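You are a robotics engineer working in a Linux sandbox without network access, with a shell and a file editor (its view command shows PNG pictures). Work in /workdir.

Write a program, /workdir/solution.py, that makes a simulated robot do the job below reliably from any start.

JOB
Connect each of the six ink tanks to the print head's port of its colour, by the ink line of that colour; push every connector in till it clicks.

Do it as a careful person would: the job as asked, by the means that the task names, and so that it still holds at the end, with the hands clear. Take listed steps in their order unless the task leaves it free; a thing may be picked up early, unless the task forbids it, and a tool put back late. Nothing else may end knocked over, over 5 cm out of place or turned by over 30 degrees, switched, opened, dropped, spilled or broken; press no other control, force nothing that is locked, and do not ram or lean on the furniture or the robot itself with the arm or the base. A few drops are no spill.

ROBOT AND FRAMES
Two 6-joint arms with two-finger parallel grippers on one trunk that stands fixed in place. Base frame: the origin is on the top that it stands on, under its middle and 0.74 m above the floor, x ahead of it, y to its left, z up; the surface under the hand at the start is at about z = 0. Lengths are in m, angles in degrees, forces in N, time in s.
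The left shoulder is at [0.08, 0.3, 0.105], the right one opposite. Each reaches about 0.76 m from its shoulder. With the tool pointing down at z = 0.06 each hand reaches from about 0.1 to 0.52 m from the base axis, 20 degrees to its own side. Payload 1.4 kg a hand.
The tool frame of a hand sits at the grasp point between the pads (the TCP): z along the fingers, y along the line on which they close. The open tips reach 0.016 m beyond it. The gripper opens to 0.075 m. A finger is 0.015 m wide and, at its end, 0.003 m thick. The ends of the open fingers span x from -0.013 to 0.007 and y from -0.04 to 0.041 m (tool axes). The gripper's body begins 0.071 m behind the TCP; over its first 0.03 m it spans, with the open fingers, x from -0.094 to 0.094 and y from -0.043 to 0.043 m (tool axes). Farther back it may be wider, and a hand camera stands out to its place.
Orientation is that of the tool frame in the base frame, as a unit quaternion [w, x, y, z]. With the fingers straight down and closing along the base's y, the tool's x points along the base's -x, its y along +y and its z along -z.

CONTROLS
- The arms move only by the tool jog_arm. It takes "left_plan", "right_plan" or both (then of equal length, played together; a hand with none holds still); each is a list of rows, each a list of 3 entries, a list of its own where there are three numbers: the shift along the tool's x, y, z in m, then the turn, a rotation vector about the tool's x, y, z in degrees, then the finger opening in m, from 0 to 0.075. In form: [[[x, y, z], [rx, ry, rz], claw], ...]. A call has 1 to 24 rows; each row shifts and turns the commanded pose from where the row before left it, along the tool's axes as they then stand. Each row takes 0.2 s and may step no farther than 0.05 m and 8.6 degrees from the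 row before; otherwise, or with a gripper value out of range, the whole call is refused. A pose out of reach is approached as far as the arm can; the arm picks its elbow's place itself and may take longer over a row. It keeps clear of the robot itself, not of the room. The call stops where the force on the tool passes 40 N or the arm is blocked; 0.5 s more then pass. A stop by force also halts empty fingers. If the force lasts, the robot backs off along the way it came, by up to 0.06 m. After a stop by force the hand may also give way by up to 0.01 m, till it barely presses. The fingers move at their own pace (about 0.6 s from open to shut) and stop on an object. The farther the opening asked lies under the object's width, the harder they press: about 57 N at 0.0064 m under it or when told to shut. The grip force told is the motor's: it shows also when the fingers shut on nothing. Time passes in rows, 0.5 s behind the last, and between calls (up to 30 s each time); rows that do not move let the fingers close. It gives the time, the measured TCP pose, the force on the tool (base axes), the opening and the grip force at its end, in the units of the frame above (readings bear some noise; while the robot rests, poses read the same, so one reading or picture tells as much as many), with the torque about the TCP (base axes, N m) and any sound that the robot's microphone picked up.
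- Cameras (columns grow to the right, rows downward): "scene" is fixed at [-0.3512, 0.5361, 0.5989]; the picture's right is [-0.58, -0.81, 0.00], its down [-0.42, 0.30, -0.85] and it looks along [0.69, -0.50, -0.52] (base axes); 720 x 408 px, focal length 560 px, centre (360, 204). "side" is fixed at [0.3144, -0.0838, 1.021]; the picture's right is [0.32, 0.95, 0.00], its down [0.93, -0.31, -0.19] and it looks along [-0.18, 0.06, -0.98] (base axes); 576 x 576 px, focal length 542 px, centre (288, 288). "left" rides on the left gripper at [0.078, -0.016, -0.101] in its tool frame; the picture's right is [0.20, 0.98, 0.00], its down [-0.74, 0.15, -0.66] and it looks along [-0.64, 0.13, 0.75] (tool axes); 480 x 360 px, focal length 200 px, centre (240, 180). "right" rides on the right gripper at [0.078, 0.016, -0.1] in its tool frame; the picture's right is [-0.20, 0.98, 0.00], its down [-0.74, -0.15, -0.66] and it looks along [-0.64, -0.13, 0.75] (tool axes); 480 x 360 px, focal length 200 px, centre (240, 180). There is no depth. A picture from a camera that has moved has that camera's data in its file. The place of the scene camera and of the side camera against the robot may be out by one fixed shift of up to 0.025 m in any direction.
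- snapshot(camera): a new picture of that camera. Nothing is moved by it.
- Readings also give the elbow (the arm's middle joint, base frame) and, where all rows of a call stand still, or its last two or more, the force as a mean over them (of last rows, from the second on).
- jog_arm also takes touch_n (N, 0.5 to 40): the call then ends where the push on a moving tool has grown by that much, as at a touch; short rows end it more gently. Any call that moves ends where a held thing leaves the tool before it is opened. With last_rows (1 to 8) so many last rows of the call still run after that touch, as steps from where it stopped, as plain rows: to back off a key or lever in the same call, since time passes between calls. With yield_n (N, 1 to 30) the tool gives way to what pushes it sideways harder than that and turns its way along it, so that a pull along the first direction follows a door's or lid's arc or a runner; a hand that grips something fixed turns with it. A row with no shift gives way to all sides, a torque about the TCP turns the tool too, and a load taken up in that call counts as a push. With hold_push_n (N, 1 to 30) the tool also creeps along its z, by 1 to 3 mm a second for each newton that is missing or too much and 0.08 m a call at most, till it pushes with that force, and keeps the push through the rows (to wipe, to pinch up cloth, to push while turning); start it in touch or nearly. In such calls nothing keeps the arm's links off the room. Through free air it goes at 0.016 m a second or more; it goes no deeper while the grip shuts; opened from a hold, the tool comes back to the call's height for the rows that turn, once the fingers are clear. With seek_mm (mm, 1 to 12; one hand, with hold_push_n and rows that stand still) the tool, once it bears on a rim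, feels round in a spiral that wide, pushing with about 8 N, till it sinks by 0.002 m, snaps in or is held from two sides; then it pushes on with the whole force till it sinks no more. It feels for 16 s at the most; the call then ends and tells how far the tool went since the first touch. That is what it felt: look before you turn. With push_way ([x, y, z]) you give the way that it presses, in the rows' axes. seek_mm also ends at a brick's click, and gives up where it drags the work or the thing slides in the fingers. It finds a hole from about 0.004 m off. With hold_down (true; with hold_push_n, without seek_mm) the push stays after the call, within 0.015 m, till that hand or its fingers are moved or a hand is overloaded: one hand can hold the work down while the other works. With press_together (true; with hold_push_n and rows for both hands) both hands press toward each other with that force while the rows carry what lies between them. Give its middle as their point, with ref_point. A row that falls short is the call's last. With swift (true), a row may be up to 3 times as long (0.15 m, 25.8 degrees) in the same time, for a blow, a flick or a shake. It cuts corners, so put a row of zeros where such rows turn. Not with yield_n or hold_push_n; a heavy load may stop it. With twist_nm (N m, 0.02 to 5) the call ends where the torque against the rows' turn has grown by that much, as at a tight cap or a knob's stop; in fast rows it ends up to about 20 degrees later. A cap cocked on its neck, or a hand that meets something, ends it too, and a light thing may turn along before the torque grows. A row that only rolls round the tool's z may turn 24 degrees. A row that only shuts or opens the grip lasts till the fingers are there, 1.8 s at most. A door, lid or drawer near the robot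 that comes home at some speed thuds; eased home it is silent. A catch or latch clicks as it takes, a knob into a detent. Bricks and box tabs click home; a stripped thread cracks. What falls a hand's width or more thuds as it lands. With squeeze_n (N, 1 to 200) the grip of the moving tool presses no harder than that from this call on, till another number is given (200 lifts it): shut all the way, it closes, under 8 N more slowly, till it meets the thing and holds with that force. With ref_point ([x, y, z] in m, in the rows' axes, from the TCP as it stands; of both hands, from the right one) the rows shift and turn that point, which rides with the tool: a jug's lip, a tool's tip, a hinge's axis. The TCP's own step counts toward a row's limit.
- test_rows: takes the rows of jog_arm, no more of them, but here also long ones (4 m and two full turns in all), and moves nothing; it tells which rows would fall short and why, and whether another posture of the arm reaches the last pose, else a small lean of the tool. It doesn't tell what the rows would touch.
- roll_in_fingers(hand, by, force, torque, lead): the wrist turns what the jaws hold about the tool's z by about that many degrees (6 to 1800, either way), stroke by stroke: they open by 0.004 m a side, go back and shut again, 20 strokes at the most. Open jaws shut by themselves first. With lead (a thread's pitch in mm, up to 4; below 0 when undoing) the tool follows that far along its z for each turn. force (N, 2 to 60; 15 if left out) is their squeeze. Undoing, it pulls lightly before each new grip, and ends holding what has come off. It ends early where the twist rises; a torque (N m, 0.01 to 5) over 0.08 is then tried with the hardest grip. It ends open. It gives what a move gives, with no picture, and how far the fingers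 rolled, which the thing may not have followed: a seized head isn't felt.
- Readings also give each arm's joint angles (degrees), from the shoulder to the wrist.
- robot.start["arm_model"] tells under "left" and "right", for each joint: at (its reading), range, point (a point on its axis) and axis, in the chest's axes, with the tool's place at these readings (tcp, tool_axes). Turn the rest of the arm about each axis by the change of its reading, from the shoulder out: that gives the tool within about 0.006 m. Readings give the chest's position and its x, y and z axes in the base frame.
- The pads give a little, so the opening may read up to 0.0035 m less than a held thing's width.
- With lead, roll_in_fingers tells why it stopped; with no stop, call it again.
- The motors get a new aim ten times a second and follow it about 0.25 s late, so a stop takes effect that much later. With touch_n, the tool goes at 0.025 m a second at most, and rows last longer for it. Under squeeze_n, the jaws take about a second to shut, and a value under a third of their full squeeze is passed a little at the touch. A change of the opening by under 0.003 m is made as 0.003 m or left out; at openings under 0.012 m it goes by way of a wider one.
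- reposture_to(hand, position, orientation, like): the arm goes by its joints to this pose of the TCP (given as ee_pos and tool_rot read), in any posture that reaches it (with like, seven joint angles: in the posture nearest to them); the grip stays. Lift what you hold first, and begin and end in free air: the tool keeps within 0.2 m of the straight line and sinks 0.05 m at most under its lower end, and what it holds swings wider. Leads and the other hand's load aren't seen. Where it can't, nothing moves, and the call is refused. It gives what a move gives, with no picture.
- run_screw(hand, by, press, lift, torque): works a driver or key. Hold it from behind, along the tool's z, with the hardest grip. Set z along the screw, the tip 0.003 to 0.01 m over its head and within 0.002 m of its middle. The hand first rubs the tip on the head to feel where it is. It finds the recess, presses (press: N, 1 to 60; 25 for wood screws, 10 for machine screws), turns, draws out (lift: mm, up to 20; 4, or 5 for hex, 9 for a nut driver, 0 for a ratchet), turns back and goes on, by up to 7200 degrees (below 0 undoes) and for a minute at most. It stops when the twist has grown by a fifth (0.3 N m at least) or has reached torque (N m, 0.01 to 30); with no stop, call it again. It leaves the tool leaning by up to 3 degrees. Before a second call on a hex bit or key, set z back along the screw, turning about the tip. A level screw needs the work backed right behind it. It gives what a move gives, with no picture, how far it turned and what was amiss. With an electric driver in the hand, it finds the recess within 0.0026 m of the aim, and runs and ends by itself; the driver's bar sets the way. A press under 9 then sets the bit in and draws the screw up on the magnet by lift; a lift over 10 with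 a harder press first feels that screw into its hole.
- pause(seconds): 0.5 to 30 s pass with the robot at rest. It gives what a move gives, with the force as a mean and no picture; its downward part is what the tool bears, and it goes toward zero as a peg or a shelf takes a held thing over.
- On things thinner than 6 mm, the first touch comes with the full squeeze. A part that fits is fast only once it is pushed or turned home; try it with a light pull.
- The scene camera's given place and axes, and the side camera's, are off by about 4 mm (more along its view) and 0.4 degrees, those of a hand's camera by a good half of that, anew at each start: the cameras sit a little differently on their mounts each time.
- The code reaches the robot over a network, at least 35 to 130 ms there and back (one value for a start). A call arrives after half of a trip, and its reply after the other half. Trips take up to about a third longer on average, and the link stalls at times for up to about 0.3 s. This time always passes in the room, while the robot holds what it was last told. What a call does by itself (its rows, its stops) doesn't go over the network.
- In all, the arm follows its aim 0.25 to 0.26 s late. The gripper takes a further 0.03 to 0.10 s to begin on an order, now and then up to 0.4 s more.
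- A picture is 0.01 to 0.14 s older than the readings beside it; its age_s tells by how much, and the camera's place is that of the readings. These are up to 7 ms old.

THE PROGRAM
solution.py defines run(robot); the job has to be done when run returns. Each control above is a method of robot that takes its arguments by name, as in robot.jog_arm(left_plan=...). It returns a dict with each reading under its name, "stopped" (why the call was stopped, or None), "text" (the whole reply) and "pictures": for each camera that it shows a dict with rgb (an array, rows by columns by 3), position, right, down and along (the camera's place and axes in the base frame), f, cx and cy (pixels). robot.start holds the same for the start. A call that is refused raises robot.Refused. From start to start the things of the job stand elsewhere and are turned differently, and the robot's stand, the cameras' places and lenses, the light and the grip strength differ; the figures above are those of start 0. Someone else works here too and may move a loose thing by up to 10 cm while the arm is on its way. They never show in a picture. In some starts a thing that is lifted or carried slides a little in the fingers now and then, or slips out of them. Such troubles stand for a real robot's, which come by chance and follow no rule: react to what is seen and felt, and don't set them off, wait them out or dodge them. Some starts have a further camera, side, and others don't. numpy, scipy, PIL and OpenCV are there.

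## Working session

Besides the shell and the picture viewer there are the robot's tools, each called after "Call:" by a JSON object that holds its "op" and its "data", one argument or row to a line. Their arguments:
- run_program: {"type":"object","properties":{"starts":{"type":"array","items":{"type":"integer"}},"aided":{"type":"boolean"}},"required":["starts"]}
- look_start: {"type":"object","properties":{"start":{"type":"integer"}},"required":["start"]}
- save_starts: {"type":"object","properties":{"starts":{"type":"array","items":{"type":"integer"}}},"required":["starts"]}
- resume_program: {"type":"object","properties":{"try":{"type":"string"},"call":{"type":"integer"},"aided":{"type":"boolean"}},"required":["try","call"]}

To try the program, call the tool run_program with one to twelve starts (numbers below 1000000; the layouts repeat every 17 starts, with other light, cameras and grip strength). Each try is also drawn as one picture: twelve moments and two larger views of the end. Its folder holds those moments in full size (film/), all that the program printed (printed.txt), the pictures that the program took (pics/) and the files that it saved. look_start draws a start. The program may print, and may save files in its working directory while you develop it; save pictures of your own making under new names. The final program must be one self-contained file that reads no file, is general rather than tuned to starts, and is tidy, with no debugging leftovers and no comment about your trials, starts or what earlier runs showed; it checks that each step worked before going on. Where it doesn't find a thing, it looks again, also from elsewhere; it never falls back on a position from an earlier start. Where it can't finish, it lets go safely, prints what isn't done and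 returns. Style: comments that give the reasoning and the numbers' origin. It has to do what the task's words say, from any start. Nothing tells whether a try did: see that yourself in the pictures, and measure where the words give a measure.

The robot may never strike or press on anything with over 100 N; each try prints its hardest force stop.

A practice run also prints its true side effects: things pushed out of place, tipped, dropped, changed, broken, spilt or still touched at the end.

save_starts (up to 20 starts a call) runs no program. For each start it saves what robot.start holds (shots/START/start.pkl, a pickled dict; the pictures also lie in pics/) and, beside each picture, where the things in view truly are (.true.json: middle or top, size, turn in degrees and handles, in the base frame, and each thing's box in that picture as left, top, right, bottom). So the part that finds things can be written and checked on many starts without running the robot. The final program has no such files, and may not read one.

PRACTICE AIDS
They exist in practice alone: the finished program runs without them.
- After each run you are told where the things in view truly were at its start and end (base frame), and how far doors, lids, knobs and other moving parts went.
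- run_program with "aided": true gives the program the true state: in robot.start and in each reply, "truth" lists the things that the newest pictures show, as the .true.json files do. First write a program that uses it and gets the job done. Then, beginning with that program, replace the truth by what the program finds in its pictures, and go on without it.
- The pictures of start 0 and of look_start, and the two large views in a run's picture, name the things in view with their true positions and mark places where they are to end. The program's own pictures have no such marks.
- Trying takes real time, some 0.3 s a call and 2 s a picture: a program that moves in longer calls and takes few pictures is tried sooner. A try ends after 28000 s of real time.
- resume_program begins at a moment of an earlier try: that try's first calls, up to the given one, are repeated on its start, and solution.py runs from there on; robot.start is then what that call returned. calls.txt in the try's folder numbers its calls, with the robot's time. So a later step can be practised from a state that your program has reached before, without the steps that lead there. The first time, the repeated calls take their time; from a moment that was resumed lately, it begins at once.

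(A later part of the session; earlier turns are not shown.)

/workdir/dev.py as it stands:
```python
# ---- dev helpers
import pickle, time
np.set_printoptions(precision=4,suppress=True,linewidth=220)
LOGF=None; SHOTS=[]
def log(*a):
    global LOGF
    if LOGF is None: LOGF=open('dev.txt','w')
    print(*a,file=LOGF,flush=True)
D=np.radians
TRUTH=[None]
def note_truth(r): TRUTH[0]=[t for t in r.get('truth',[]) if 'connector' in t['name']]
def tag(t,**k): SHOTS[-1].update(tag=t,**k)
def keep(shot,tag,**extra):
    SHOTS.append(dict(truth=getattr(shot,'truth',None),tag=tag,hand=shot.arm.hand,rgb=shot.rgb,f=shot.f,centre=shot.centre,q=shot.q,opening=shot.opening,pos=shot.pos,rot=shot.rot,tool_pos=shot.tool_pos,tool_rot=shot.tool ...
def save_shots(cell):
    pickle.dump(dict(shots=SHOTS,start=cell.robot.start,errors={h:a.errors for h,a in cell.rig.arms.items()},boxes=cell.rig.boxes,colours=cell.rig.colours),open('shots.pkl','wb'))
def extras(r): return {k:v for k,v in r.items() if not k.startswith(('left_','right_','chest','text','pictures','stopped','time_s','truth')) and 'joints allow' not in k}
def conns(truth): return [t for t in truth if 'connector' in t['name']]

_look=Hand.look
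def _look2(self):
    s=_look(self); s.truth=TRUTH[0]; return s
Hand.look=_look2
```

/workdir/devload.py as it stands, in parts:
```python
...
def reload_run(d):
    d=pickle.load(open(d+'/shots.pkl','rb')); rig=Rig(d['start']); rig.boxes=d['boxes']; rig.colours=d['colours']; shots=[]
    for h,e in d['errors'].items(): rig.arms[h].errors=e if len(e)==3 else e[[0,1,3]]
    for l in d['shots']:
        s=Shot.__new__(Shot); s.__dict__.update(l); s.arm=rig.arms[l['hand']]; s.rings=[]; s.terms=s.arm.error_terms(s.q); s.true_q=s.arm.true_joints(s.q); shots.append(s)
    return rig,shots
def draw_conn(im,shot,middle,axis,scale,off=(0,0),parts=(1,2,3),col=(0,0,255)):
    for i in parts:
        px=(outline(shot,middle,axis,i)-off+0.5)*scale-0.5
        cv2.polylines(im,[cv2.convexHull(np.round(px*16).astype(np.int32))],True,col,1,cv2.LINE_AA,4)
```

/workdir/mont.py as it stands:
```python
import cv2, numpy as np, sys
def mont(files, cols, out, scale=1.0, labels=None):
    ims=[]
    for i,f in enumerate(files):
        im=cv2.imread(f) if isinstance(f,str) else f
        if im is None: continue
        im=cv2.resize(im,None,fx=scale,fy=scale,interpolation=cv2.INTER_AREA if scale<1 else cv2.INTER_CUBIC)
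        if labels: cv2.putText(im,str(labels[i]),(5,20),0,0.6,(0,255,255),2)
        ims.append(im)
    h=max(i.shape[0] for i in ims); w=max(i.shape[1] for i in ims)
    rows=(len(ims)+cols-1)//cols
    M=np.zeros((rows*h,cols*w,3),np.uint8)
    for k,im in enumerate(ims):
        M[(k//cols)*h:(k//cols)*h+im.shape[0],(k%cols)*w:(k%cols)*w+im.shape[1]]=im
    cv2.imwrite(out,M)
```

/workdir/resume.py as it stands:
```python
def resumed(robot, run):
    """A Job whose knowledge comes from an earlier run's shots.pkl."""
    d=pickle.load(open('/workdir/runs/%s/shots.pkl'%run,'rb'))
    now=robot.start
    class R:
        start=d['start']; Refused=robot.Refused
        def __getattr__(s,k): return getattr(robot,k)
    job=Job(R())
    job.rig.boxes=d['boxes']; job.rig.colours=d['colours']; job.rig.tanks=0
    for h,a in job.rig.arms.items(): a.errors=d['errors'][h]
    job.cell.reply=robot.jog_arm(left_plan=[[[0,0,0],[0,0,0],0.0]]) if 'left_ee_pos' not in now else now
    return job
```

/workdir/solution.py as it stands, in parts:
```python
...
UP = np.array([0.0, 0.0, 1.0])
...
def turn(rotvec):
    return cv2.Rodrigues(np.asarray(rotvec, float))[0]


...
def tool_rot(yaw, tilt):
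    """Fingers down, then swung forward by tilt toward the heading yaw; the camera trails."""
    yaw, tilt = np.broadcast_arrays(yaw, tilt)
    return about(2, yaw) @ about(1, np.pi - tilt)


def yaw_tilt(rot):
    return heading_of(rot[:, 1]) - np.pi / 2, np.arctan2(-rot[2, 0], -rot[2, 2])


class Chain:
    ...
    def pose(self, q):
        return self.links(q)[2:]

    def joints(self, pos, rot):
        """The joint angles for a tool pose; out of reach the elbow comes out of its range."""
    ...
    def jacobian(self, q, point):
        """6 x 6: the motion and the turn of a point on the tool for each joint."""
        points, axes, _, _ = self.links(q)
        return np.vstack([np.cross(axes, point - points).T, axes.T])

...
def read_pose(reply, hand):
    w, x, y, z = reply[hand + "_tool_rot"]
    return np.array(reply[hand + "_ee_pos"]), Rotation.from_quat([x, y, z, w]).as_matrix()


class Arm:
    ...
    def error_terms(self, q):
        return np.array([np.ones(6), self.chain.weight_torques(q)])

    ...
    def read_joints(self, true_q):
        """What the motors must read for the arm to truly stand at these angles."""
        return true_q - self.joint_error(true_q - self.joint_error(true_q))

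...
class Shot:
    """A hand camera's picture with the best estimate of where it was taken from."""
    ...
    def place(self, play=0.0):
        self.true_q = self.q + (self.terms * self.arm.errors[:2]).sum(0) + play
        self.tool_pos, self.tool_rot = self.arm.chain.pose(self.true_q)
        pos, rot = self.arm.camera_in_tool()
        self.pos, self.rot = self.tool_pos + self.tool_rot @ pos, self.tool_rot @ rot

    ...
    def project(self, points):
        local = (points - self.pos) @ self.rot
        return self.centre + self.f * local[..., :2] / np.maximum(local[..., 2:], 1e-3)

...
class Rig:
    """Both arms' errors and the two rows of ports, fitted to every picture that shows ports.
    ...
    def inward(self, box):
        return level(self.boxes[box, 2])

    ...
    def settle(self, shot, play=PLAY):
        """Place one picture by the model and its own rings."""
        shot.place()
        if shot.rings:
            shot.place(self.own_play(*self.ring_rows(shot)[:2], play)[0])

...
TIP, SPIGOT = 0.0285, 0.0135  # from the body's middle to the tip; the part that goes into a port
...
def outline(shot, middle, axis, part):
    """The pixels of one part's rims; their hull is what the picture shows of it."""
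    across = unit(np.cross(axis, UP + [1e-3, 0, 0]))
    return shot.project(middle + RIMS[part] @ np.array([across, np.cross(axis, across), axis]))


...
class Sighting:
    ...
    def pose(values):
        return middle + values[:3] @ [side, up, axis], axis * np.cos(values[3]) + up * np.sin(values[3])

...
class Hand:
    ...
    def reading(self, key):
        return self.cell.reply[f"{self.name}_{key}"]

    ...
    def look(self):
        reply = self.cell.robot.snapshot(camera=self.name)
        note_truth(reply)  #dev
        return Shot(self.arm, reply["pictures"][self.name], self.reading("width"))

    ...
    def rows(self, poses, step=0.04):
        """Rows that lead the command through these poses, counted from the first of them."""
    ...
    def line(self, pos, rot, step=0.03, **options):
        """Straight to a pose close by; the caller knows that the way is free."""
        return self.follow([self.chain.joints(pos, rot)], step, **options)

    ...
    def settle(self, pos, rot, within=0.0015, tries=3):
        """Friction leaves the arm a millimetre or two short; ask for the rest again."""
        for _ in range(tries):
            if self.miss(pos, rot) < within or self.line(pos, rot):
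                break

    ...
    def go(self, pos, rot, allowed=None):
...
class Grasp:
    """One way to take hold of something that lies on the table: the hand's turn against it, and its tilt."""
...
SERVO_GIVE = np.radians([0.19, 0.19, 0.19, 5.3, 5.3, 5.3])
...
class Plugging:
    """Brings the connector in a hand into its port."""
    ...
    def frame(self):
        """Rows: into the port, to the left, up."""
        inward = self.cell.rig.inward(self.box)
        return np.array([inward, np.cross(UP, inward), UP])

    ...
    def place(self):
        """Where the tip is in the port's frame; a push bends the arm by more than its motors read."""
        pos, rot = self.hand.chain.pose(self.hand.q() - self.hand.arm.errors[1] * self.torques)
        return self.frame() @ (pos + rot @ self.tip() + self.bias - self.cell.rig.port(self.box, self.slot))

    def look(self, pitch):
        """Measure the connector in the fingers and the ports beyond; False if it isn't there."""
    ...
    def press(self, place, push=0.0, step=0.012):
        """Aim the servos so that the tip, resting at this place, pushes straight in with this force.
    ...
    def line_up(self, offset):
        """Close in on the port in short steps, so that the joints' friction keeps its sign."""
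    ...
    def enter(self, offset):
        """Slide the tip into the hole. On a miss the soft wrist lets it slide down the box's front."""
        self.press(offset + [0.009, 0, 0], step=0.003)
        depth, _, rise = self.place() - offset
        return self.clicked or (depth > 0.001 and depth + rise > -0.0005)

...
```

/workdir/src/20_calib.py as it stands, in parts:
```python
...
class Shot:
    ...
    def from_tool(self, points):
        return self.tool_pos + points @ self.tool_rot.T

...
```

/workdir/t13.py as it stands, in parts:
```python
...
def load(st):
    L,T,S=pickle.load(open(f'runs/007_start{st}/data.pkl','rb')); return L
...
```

View /workdir/viz/a.png

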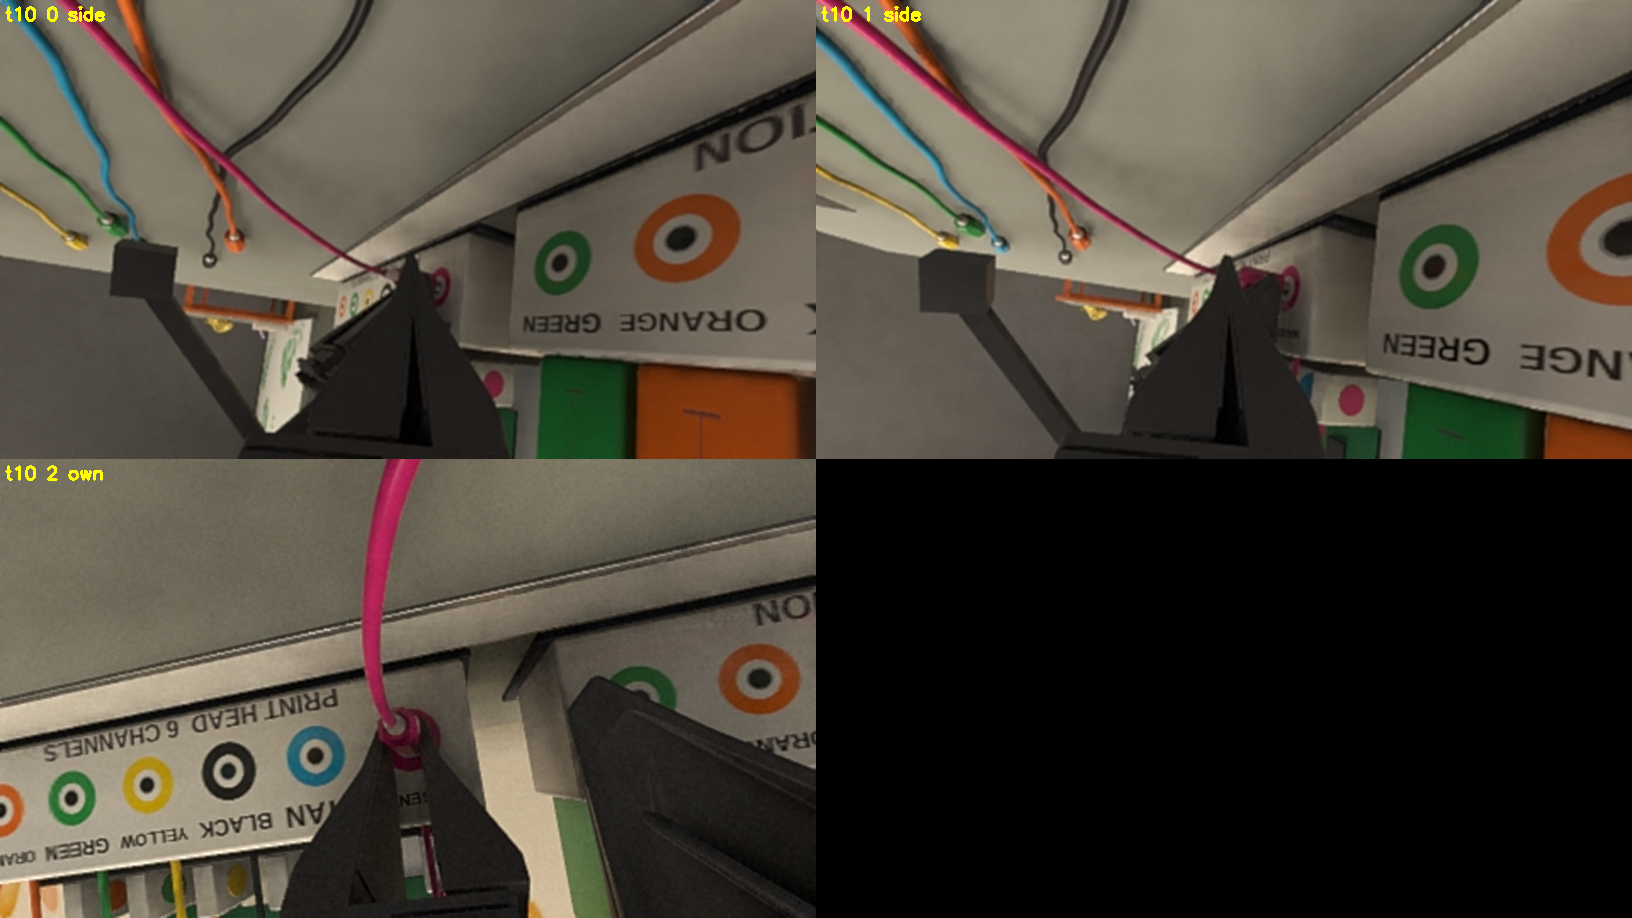

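```bash
cd /workdir && cat > e8.py <<'E'
def run(robot):
    job=resumed(robot,'012_start10'); L=job.hands['left']; Rr=job.hands['right']; L.opening=0.0
    Rr.rest_balls=(Rr.rest_balls[0]+[0,-1,0],Rr.rest_balls[1])
    port=job.rig.port(1,0)
    L.go(np.array([port[0]-0.08,port[1]+0.14,0.12]),tool_rot(D(-70),D(35)))
    L.opening=0.0
    L.line(np.array([port[0]-0.075,port[1]+0.05,0.05]),tool_rot(D(-100),D(42)),0.01,touch_n=10)
    keep(L.look(),'side'); log(Rr.reading('ft_force'))
    L.line(np.array([port[0]-0.06,port[1]+0.04,0.05]),tool_rot(D(-105),D(42)),0.01,touch_n=10)
    keep(L.look(),'side'); log(Rr.reading('ft_force'))
    Rr.opening=0.0
    P=Plugging(job.cell,Grasp(Rr),1,0,np.array([2.9,0.3,9.2])/1e3,np.array([-np.cos(D(45.7)),0,np.sin(D(45.7))])); P.bias=np.array([-0.6,0.9,0.6])/1e3
    # the command as it stands
    jog=Rr.jog; Rr.jog=lambda *a,**k: None; P.press(np.array([10.3,-0.1,-0.8])/1e3,18.0); Rr.jog=jog
    for dz in (2,4,6):
        P.press(np.array([10.3,-0.1,-0.8+dz])/1e3,19.5)
        keep(L.look(),'side')
        if P.clicked: break
    save_shots(job.cell)
E
cat src/[0-7]*.py dev.py resume.py e8.py > solution.py; python3 -c "import solution"
```

```text
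(no output)
```

Call:
{"op": "resume_program", "data": {
  "try": "012_start10",
  "call": 119
}}

```text
start 10: the program ran to its end; ended at 191 s after 13 calls; force stops 0; side effects: wk ink magenta head end is still touched; picture: runs/014_start10/film.png
truly, at the start (base frame, m): yellow ink line middle [0.158, -0.185, 0.003]; yellow connector middle [0.161, 0.068, 0.008], turned -1.0 degrees; yellow connector middle [0.154, -0.438, 0.008], turned -1.0 degrees; green ink line middle [0.202, -0.067, 0.003]; green connector middle [0.189, 0.186, 0.008], turned 3.0 degrees; green connector middle [0.215, -0.319, 0.008], turned 2.0 degrees; cyan ink line middle [0.243, -0.148, 0.003]; cyan connector middle [0.269, 0.104, 0.008], turned -6.0 degrees; cyan connector middle [0.217, -0.399, 0.008], turned -7.0 degrees; orange ink line middle [0.288, -0.029, 0.004]; orange connector middle [0.295, 0.223, 0.008], turned -2.0 degrees; orange connector middle [0.308, -0.279, 0.008], turned 2.0 degrees; black ink line middle [0.305, -0.162, 0.003]; black connector middle [0.328, 0.088, 0.008], turned 3.0 degrees; black connector middle [0.282, -0.413, 0.008], turned -5.0 degrees; magenta ink line middle [0.368, -0.162, 0.003]
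truly, at the end (base frame, m): yellow ink line middle [0.158, -0.185, 0.003]; yellow connector middle [0.161, 0.068, 0.008], turned -1.0 degrees; yellow connector middle [0.154, -0.438, 0.008], turned -1.0 degrees; green ink line middle [0.202, -0.067, 0.003]; green connector middle [0.189, 0.186, 0.008], turned 3.0 degrees; green connector middle [0.215, -0.319, 0.008], turned 2.0 degrees; cyan ink line middle [0.243, -0.148, 0.003]; cyan connector middle [0.269, 0.104, 0.008], turned -7.0 degrees; cyan connector middle [0.217, -0.399, 0.008], turned -7.0 degrees; orange ink line middle [0.285, -0.028, 0.004]; orange connector middle [0.295, 0.223, 0.008], turned -5.0 degrees; orange connector middle [0.308, -0.278, 0.008], turned 4.0 degrees; black ink line middle [0.305, -0.162, 0.003]; black connector middle [0.328, 0.088, 0.008], turned 3.0 degrees; black connector middle [0.282, -0.413, 0.008], turned -4.0 degrees; magenta ink line middle [0.311, -0.008, 0.019]
```

```bash
cd /workdir && cat runs/014_start10/dev.txt | cut -c1-200; python3 - <<'E'
import pickle,cv2
from mont import *
L=pickle.load(open('runs/014_start10/shots.pkl','rb'))['shots']
mont([s['rgb'][100:210,220:380][...,::-1].copy() for s in L],2,'viz/a.png',5,[str(i) for i in range(len(L))])
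E
```

```text
[2.5, 1.9, -0.3]
[0.0, 1.2, -0.1]
   press [10.3 -0.1 -0.8] 18.0 -> [ 4.9 -0.1 -7.4] yt [ 1.  45.2] F [0.0, 1.2, -0.1] 
   press [10.3 -0.1  1.2] 19.5 -> [ 5.3 -0.3 -6.9] yt [ 1.  45.1] F [-1.8, 0.9, -1.7] 
   press [10.3 -0.1  3.2] 19.5 -> [ 5.4 -0.4 -6.5] yt [ 1.  45.1] F [-1.7, 1.7, -2.8] 
   press [10.3 -0.1  5.2] 19.5 -> [ 5.1  0.3 -6. ] yt [ 1. 45.] F [1.1, 0.4, -9.2] 
```

View /workdir/viz/a.png

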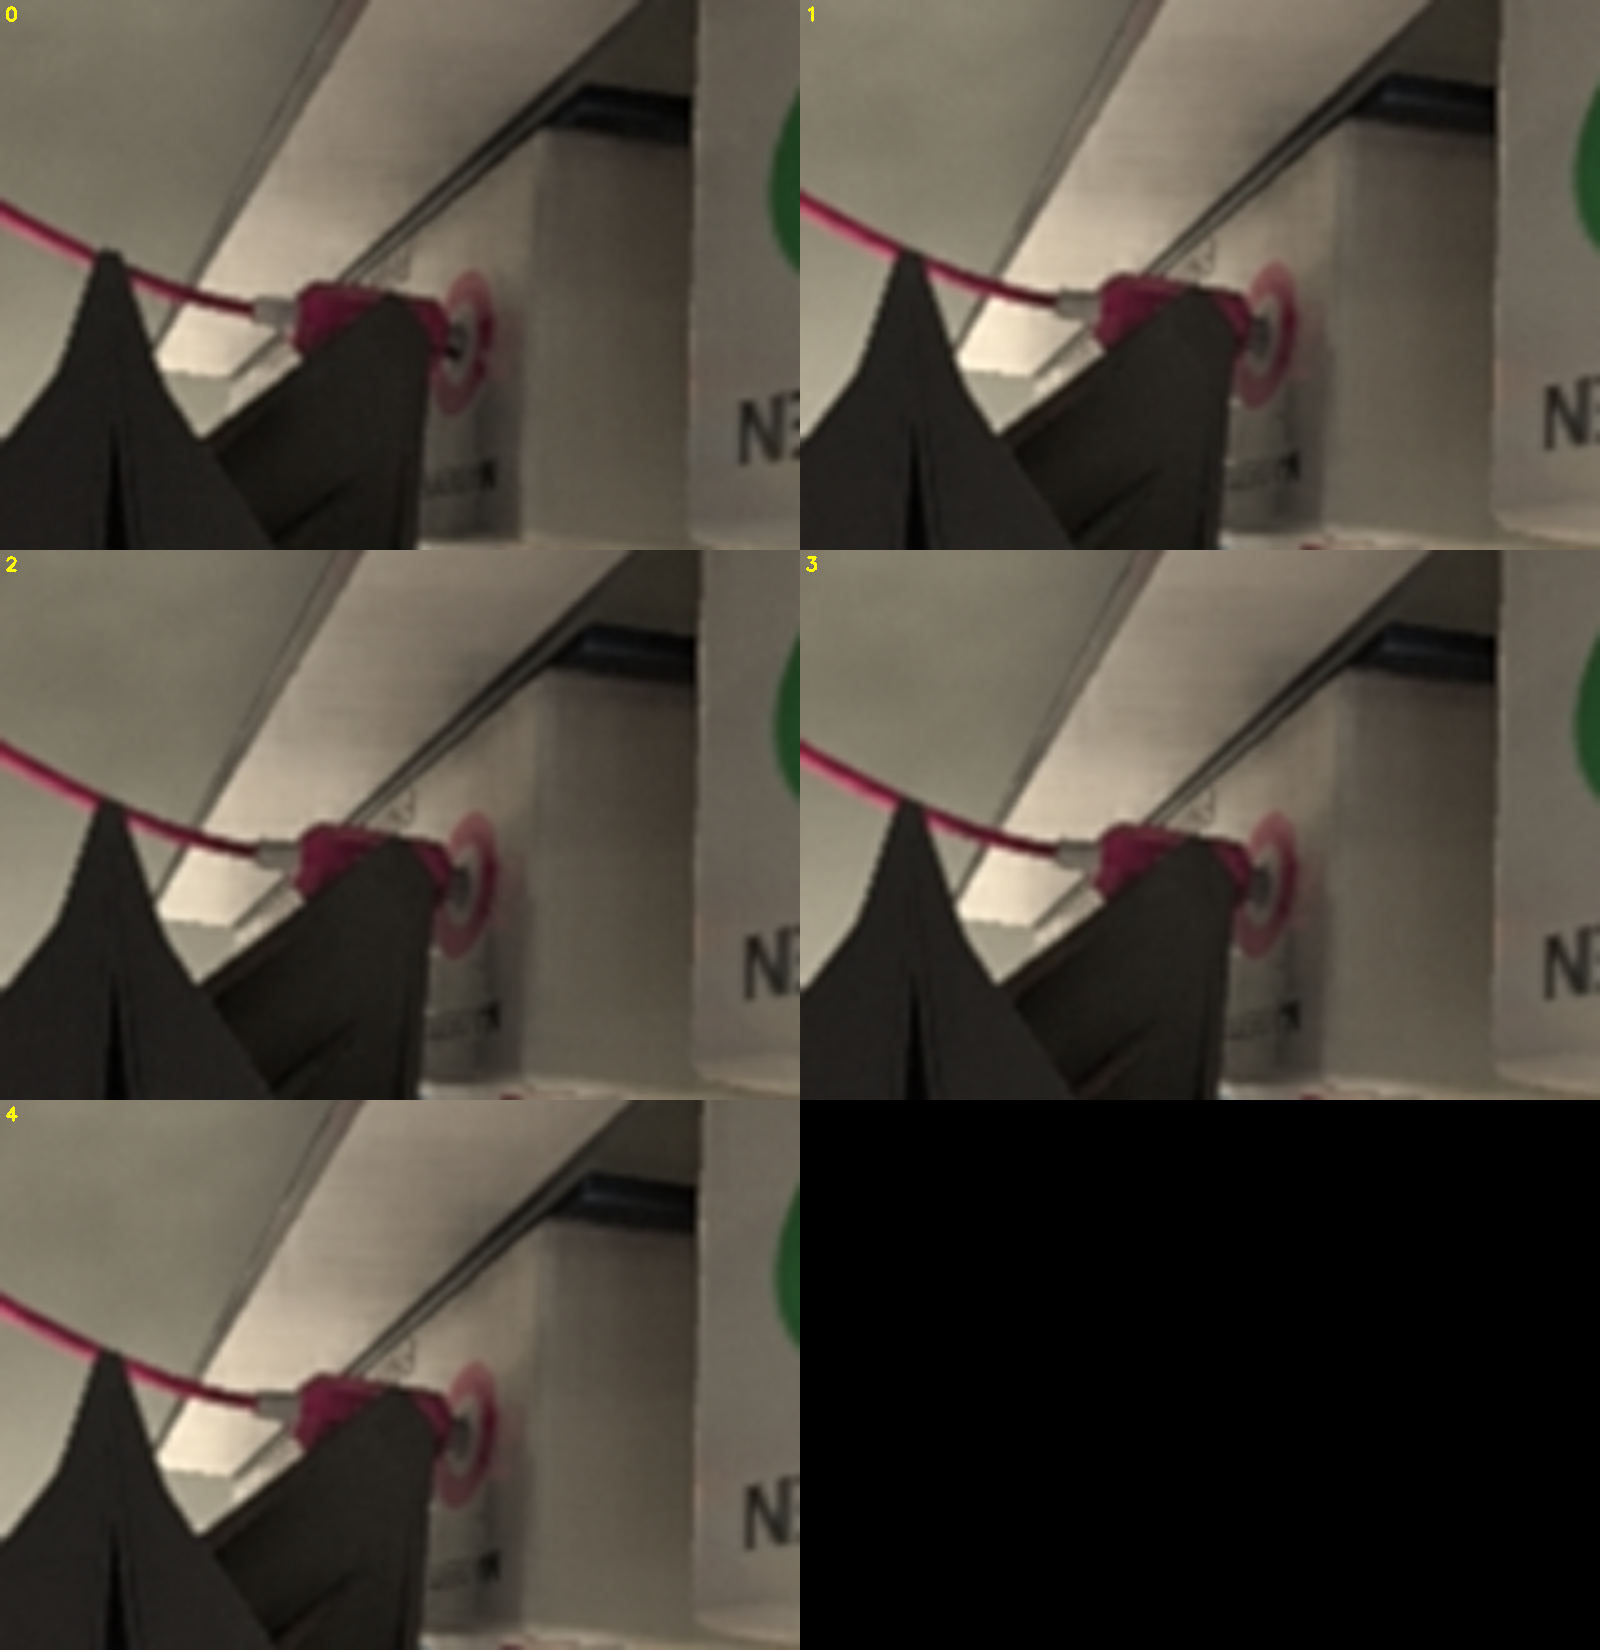

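```bash
cd /workdir && cat devload.py | head -40; cat > t21.py <<'E'
import pickle,cv2,sys
import numpy as np
from solution import *
from mont import *
d=pickle.load(open('runs/014_start10/shots.pkl','rb'))
rig=Rig(d['start']); rig.boxes=d['boxes']; rig.colours=d['colours']
for h,a in rig.arms.items(): a.errors=d['errors'][h]
ims=[]
for s in d['shots'][:2]:
    sh=Shot.__new__(Shot); sh.arm=rig.arms[s['hand']]; sh.rgb=s['rgb']; sh.f=s['f']; sh.centre=s['centre']; sh.q=s['q']; sh.opening=0; sh.terms=sh.arm.error_terms(sh.q); sh.rings=[]; sh.place()
    port=rig.port(1,0); inw=rig.inward(1)
    z=10; x0,y0=265,140
    im=cv2.resize(sh.rgb[y0:y0+45,x0:x0+60][...,::-1],None,fx=14,fy=14,interpolation=cv2.INTER_CUBIC); im=np.clip(im*1.6,0,255).astype(np.uint8)
    P=lambda p:((p-[x0,y0]+0.5)*14).astype(np.int32)
    for i in range(4): cv2.polylines(im,[cv2.convexHull(P(outline(sh,port-0.020*inw,inw,i)))],True,(0,255,0),1)
    ring=port+0.014*(np.outer(np.cos(np.arange(24)/24*6.283),UP)+np.outer(np.sin(np.arange(24)/24*6.283),np.cross(UP,inw)))
    cv2.polylines(im,[P(sh.project(ring))],True,(255,255,0),1)
    ims.append(im)
cv2.imwrite('viz/a.png',np.hstack(ims))
E
python3 t21.py
```

```text
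import pickle,glob,time,sys
for f in sorted(glob.glob('src/[0-7]*.py')): exec(compile(open(f).read(),f,'exec'))
np.set_printoptions(precision=4,suppress=True,linewidth=200)
DATA=[1,3,4,6,10,11,12,13,14,16]
def load(st):
    L,T,S=pickle.load(open(f'runs/007_start{st}/data.pkl','rb'))
    S['pictures']={h:p for t,h,p,r in L if t=='start'}
    rig=Rig(S); shots=[]
    for tag,h,pic,r in L:
        s=Shot(rig.arms[h],pic,r[h+'_width']); s.tag=tag; shots.append(s)
    return rig,shots,T
def reload_run(d):
    d=pickle.load(open(d+'/shots.pkl','rb')); rig=Rig(d['start']); rig.boxes=d['boxes']; rig.colours=d['colours']; shots=[]
    for h,e in d['errors'].items(): rig.arms[h].errors=e if len(e)==3 else e[[0,1,3]]
    for l in d['shots']:
        s=Shot.__new__(Shot); s.__dict__.update(l); s.arm=rig.arms[l['hand']]; s.rings=[]; s.terms=s.arm.error_terms(s.q); s.true_q=s.arm.true_joints(s.q); shots.append(s)
    return rig,shots
def draw_conn(im,shot,middle,axis,scale,off=(0,0),parts=(1,2,3),col=(0,0,255)):
    for i in parts:
        px=(outline(shot,middle,axis,i)-off+0.5)*scale-0.5
        cv2.polylines(im,[cv2.convexHull(np.round(px*16).astype(np.int32))],True,col,1,cv2.LINE_AA,4)
```

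View /workdir/viz/a.png

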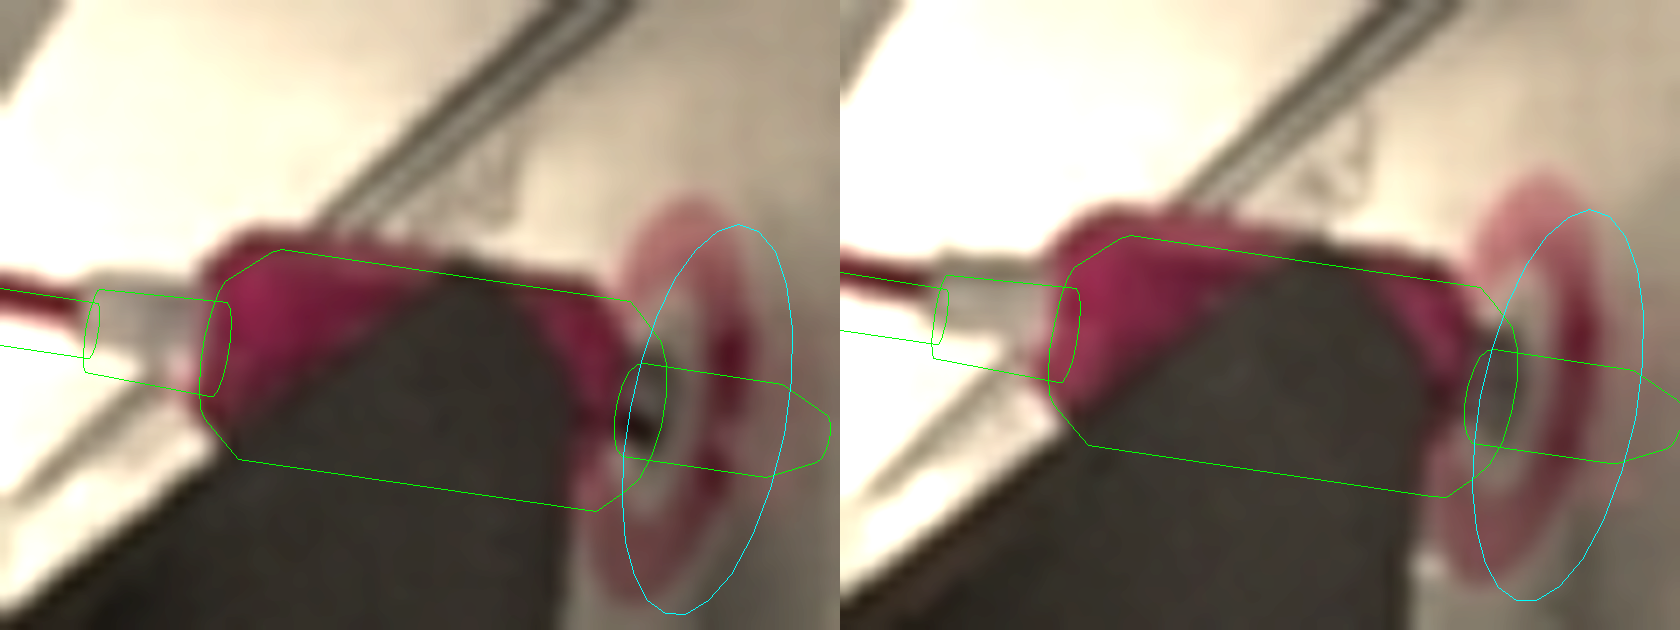

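```bash
cd /workdir && cat > e8.py <<'E'
def aim(s,place,push,sway=(0,0,0),lead=0.096):
    hand=s.hand; pos,rot=s.pose(place); fr=s.frame()
    tip=pos+rot@s.tip(); pivot=tip-0.005*fr[0]; T=turn(np.radians(sway)@fr)
    pos,rot=pivot+T@(pos-pivot),T@rot
    q=hand.chain.joints(pos,rot)
    ahead,_,upward=fr@hand.chain.jacobian(q,pos+rot@s.tip())[:3]
    give=SERVO_GIVE+hand.arm.errors[1]
    most=lead/np.linalg.norm(hand.chain.jacobian(q,pos)[:3]@(give*ahead))
    beyond=push-np.clip(push,-most,most); s.most=most
    s.torques=push*ahead-beyond*ahead[3]/upward[3]*upward
    return hand.chain.pose(hand.arm.read_joints(q)+give*s.torques)
def press2(s,place,push,sways=((0,0,0),),step=0.012):
    hand=s.hand; cs=[aim(s,place,push,w) for w in sways]
    st=hand.jog(hand.rows([s.command]+cs,step)); s.command=cs[-1]
    heard=s.cell.reply.get('heard','')
    lead=np.linalg.norm(s.command[0]-hand.reading('ee_pos'))
    if st: s.command,s.torques=read_pose(s.cell.reply,hand.name),np.zeros(6)
    log('     p',push,'most %.1f lead %.0f'%(s.most,lead*1e3),(s.place()*1e3).round(1),np.degrees(yaw_tilt(hand.pose()[1])).round(1),hand.reading('ft_force'),heard,(st or '')[:60])
    return st,'snap' in heard
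STY={'plain':[(0,0,0)],'twist':[(0,0,0),(6,0,0),(6,0,0),(0,0,0),(-6,0,0),(-6,0,0),(0,0,0)],
     'cone':[(0,0,0),(0,2,0),(0,0,2),(0,-2,0),(0,0,-2),(0,2,0),(0,0,0)],
     'pitch':[(0,0,0),(0,2.5,0),(0,2.5,0),(0,-2.5,0),(0,-2.5,0),(0,0,0)],
     'yaw':[(0,0,0),(0,0,2.5),(0,0,2.5),(0,0,-2.5),(0,0,-2.5),(0,0,0)]}
def run(robot):
    job=resumed(robot,'012_start10'); Rr=job.hands['right']; Rr.opening=0.0
    P=Plugging(job.cell,Grasp(Rr),1,0,np.array([2.9,0.3,9.2])/1e3,np.array([-np.cos(D(45.7)),0,np.sin(D(45.7))])); P.bias=np.array([-0.6,0.9,0.6])/1e3
    res=[]
    for n,sty in enumerate(['twist','plain','cone','pitch','yaw']*2):
        log('==',sty)
        place=P.place()*[1,0.5,0.5]; got=None
        for push in (5,10,13,15,17,19,21,23,25,27):
            st,cl=press2(P,place+[0.0015,0,0],push,STY[sty] if push>=13 else STY['plain'])
            if cl: got=push
            if st or cl: break
            place[0]=min(P.place()[0],SPIGOT+0.006)
        press2(P,place,0); res.append((sty,got)); place=P.place()
        for pull in (5,10,14,17,20,23,26):
            st,cl=press2(P,place-[0.002,0,0],-pull)
            if P.place()[0]<0 or st: break
        if P.place()[0]>0: log('stuck in'); break
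        press2(P,np.array([-0.016,0,0.002]),0); Rr.settle(*P.pose(np.array([-0.015,0,0.0005])))
        P.clicked=False
        if not P.look(0.035): break
        P.line_up(np.array([0,0,0.0005]))
        if not P.enter(np.array([0,0,0.0005])): log('miss'); break
    log(res)
    save_shots(job.cell)
E
cat src/[0-7]*.py dev.py resume.py e8.py > solution.py; python3 -c "import solution"
```

```text
(no output)
```

Call:
{"op": "resume_program", "data": {
  "try": "012_start10",
  "call": 113
}}

```text
start 10: the program ran to its end; ended at 187 s after 13 calls; force stops 0; side effects: wk ink magenta head end is still touched; picture: runs/015_start10/film.png
truly, at the start (base frame, m): yellow ink line middle [0.158, -0.185, 0.003]; yellow connector middle [0.161, 0.068, 0.008], turned -1.0 degrees; yellow connector middle [0.154, -0.438, 0.008], turned -1.0 degrees; green ink line middle [0.202, -0.067, 0.003]; green connector middle [0.189, 0.186, 0.008], turned 3.0 degrees; green connector middle [0.215, -0.319, 0.008], turned 2.0 degrees; cyan ink line middle [0.243, -0.148, 0.003]; cyan connector middle [0.269, 0.104, 0.008], turned -6.0 degrees; cyan connector middle [0.217, -0.399, 0.008], turned -7.0 degrees; orange ink line middle [0.288, -0.029, 0.004]; orange connector middle [0.295, 0.223, 0.008], turned -2.0 degrees; orange connector middle [0.308, -0.279, 0.008], turned 2.0 degrees; black ink line middle [0.305, -0.162, 0.003]; black connector middle [0.328, 0.088, 0.008], turned 3.0 degrees; black connector middle [0.282, -0.413, 0.008], turned -5.0 degrees; magenta ink line middle [0.368, -0.162, 0.003]
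truly, at the end (base frame, m): yellow ink line middle [0.158, -0.185, 0.003]; yellow connector middle [0.161, 0.068, 0.008], turned -1.0 degrees; yellow connector middle [0.154, -0.438, 0.008], turned -1.0 degrees; green ink line middle [0.202, -0.067, 0.003]; green connector middle [0.189, 0.186, 0.008], turned 3.0 degrees; green connector middle [0.215, -0.319, 0.008], turned 2.0 degrees; cyan ink line middle [0.243, -0.148, 0.003]; cyan connector middle [0.269, 0.104, 0.008], turned -7.0 degrees; cyan connector middle [0.217, -0.399, 0.008], turned -7.0 degrees; orange ink line middle [0.285, -0.028, 0.004]; orange connector middle [0.295, 0.223, 0.008], turned -5.0 degrees; orange connector middle [0.308, -0.278, 0.008], turned 4.0 degrees; black ink line middle [0.305, -0.162, 0.003]; black connector middle [0.328, 0.088, 0.008], turned 3.0 degrees; black connector middle [0.282, -0.413, 0.008], turned -4.0 degrees; magenta ink line middle [0.313, -0.009, 0.018]
```

```bash
cd /workdir; cat runs/015_start10/dev.txt | cut -c1-170 | sed 's/  */ /g'
```

```text
== twist
 p 5 most 19.1 lead 24 [ 7.3 -0.6 -2.4] [ 0.5 45.9] [-10.0, -3.4, -1.4] 
 p 10 most 19.1 lead 48 [ 8.3 -0.8 -2.4] [ 0.4 46.3] [-13.5, -2.4, -6.8] 
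 p 13 most 19.1 lead 62 [ 9.6 -1.2 -2.7] [ 0.7 46.2] [-12.7, 4.2, -0.1] 
 p 15 most 19.1 lead 70 [11.4 -1.2 -2.5] [ 0.5 46.4] [-11.0, 4.3, -2.1] 
 p 17 most 19.0 lead 79 [13.6 -1.2 -2.4] [ 0.5 46.7] [-11.4, 5.0, -5.2] snap 
 p 0 most 19.1 lead 3 [13.6 1.2 -1.5] [ 1.1 46. ] [4.7, 0.6, -4.2] 
 p -5 most 19.1 lead 25 [13.4 2.6 -1.4] [ 1.2 45.8] [2.7, -0.4, -0.2] 
 p -10 most 19.1 lead 47 [12.3 2.9 -1.6] [ 1.3 45.3] [13.5, -0.6, 0.0] 
 p -14 most 19.1 lead 67 [12.7 3. -1.3] [ 1.4 44.9] [15.7, -0.1, -0.2] 
 p -17 most 19.1 lead 79 [11.7 2.3 -2. ] [ 1.3 44.9] [21.1, 2.8, 1.8] 
 p -20 most 19.1 lead 88 [11.5 2.5 -2.4] [ 1.4 44.7] [21.0, 1.0, -0.6] 
 p -23 most 19.1 lead 88 [12.5 3.1 -1.6] [ 1.3 44.7] [22.0, -0.1, -3.0] 
 p -26 most 19.1 lead 87 [12.4 2.6 -1.5] [ 1.6 44.8] [28.1, 3.4, -5.3] 
stuck in
[('twist', 17)]
```

```bash
cd /workdir; awk '/choose yellow 1 plug/{n++} /seat/{n=9} n>=1&&n<3' runs/012_start3/dev.txt | cut -c1-170 | sed 's/  */ /g' | grep -v "press \[-\|lag" | head -32; cat > t22.py <<'E'
import sys,cv2
from devload import *
from mont import *
ims=[];labs=[]
for a in sys.argv[1:]:
    r,idx=a.split(':'); rig,S=reload_run('runs/'+r)
    for i in eval('['+idx+']'):
        s=S[i]
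        if s.tag!='held': continue
        m,ax=s.held; c=np.round(s.project(s.from_tool(m))).astype(int)-30
        im=cv2.resize(s.rgb[c[1]:c[1]+60,c[0]:c[0]+60][...,::-1],None,fx=7,fy=7,interpolation=cv2.INTER_CUBIC); im=(255*(im/255)**0.6).astype(np.uint8)
        draw_conn(im,s,s.from_tool(m),s.tool_rot@ax,7,c,(1,2,3),(0,255,255))
        ims.append(im); labs.append('%s %d'%(r[-3:],i))
mont(ims,4,'viz/a.png',1,labs)
E
python3 t22.py 012_start1:21,22,23,24,25,58,59,18 012_start3:84,85,86,87
```

```text
 choose yellow 1 plug rank 0.1 cost 1.6 [ 0.2602 -0.1256] -61 ('r', array([16., 43.])) None tg 1.0 t 922 # 83
 sight True [ 0.2598 -0.13 ] -61 [0.95 0.75] moved 4.4
 down [3.2 1.8 1.2] 
 down [-0.9 -1.4 0.8] 
 grip 0.0143
 held [-5. -1.9 9.2] tilt 50.1 c 0.50 rings 6 bias [-0.2 0.8 -0.3] place [-34.7 -0.2 39.7] w 0.0139
 held [-4.8 -1.8 9.3] tilt 51.6 c 0.56 rings 5 bias [ 0.3 0.3 -0.1] place [-13.9 0.8 -0.6] w 0.0139
 lined [-5.9 -0.1 0.3]
 press [9. 0. 0.5] 0.0 -> [ 3.6 -0.7 -4.7] yt [ 1.7 48.7] F [-7.4, -1.8, 0.1] 
 held [-4.7 -1.6 9.3] tilt 53.6 c 0.48 rings 5 bias [ 0. 0.4 -0.2] place [-17.4 -1.7 -2.4] w 0.0139
 lined [-6.2 -0.5 0.4]
 press [9. 0. 0.5] 0.0 -> [ 3.9 -0.1 -4.8] yt [ 1.8 48.7] F [-7.4, -2.0, 1.4] 
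 held [-5.1 -1.5 8.2] tilt 51.0 c 0.55 rings 5 bias [ 0.6 -1. -0.2] place [-17.3 -0.9 5.8] w 0.0139
 lined [-4.2 0.9 5.1]
 press [9. 0. 4.] 0.0 -> [ 2.8 -1.5 -0.9] yt [ 1.7 48.7] F [-6.6, -1.5, 1.2] 
 held [-5.4 -1.7 8.4] tilt 52.1 c 0.56 rings 5 bias [ 0.2 -0.1 -0.1] place [-17.6 1.8 -3.2] w 0.0139
 lined [-7.6 -0.2 -3.6]
 press [ 9. 0. -3.] 0.0 -> [ 1.4 -1. -8.8] yt [ 1.9 47.8] F [-18.6, -1.0, 9.3] 
 spare (np.float64(0.8295917809472094), array([ 0.28 , -0.2078, 0.0075]), np.float64(0.0))
 down [-1.2 0.9 -1.1] stopped in row 6 (right hand): the force on the tool changed by as muc
 choose yellow 1 plug rank -0.6 cost 0.0 [ 0.285 -0.211] -35 ('r', array([ 0., 43.])) None tg 0.0 t 996 # 90
 sight True [ 0.2841 -0.2133] -36 [0.95 0.68] moved 2.5
 down [1.5 1.5 0.5] 
 down [-0.1 -1.3 1.2] 
 grip 0.0143
 held [-1.4 -1.8 10.1] tilt 44.0 c 0.57 rings 6 bias [-0.4 0.9 -0.3] place [-36.8 -2.9 36.8] w 0.0144
 held [-0.7 -1.8 9.3] tilt 44.6 c 0.57 rings 5 bias [ 0.3 -0.8 -0. ] place [-14.2 -1.2 2. ] w 0.0144
 lined [-5.2 -1. 0.1]
 press [9. 0. 0.5] 0.0 -> [ 6.1 -1.6 -1.5] yt [ 1.5 44. ] F [-5.3, -1.5, -1.4] 
 press [ 7.6 -0.8 -0.7] 3.0 -> [ 7.2 -1.8 -1.6] yt [ 1.5 44.7] F [-1.5, 1.2, 2.4] 
 press [ 8.7 -0.8 -0.7] 6.0 -> [ 8.1 -1.9 -1.4] yt [ 1.6 44.6] F [-8.7, -2.4, -4.7] 
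 press [ 9.6 -0.8 -0.7] 9.0 -> [ 9.8 -2. -1.4] yt [ 1.6 45.1] F [-7.2, 0.1, -6.0] 
```

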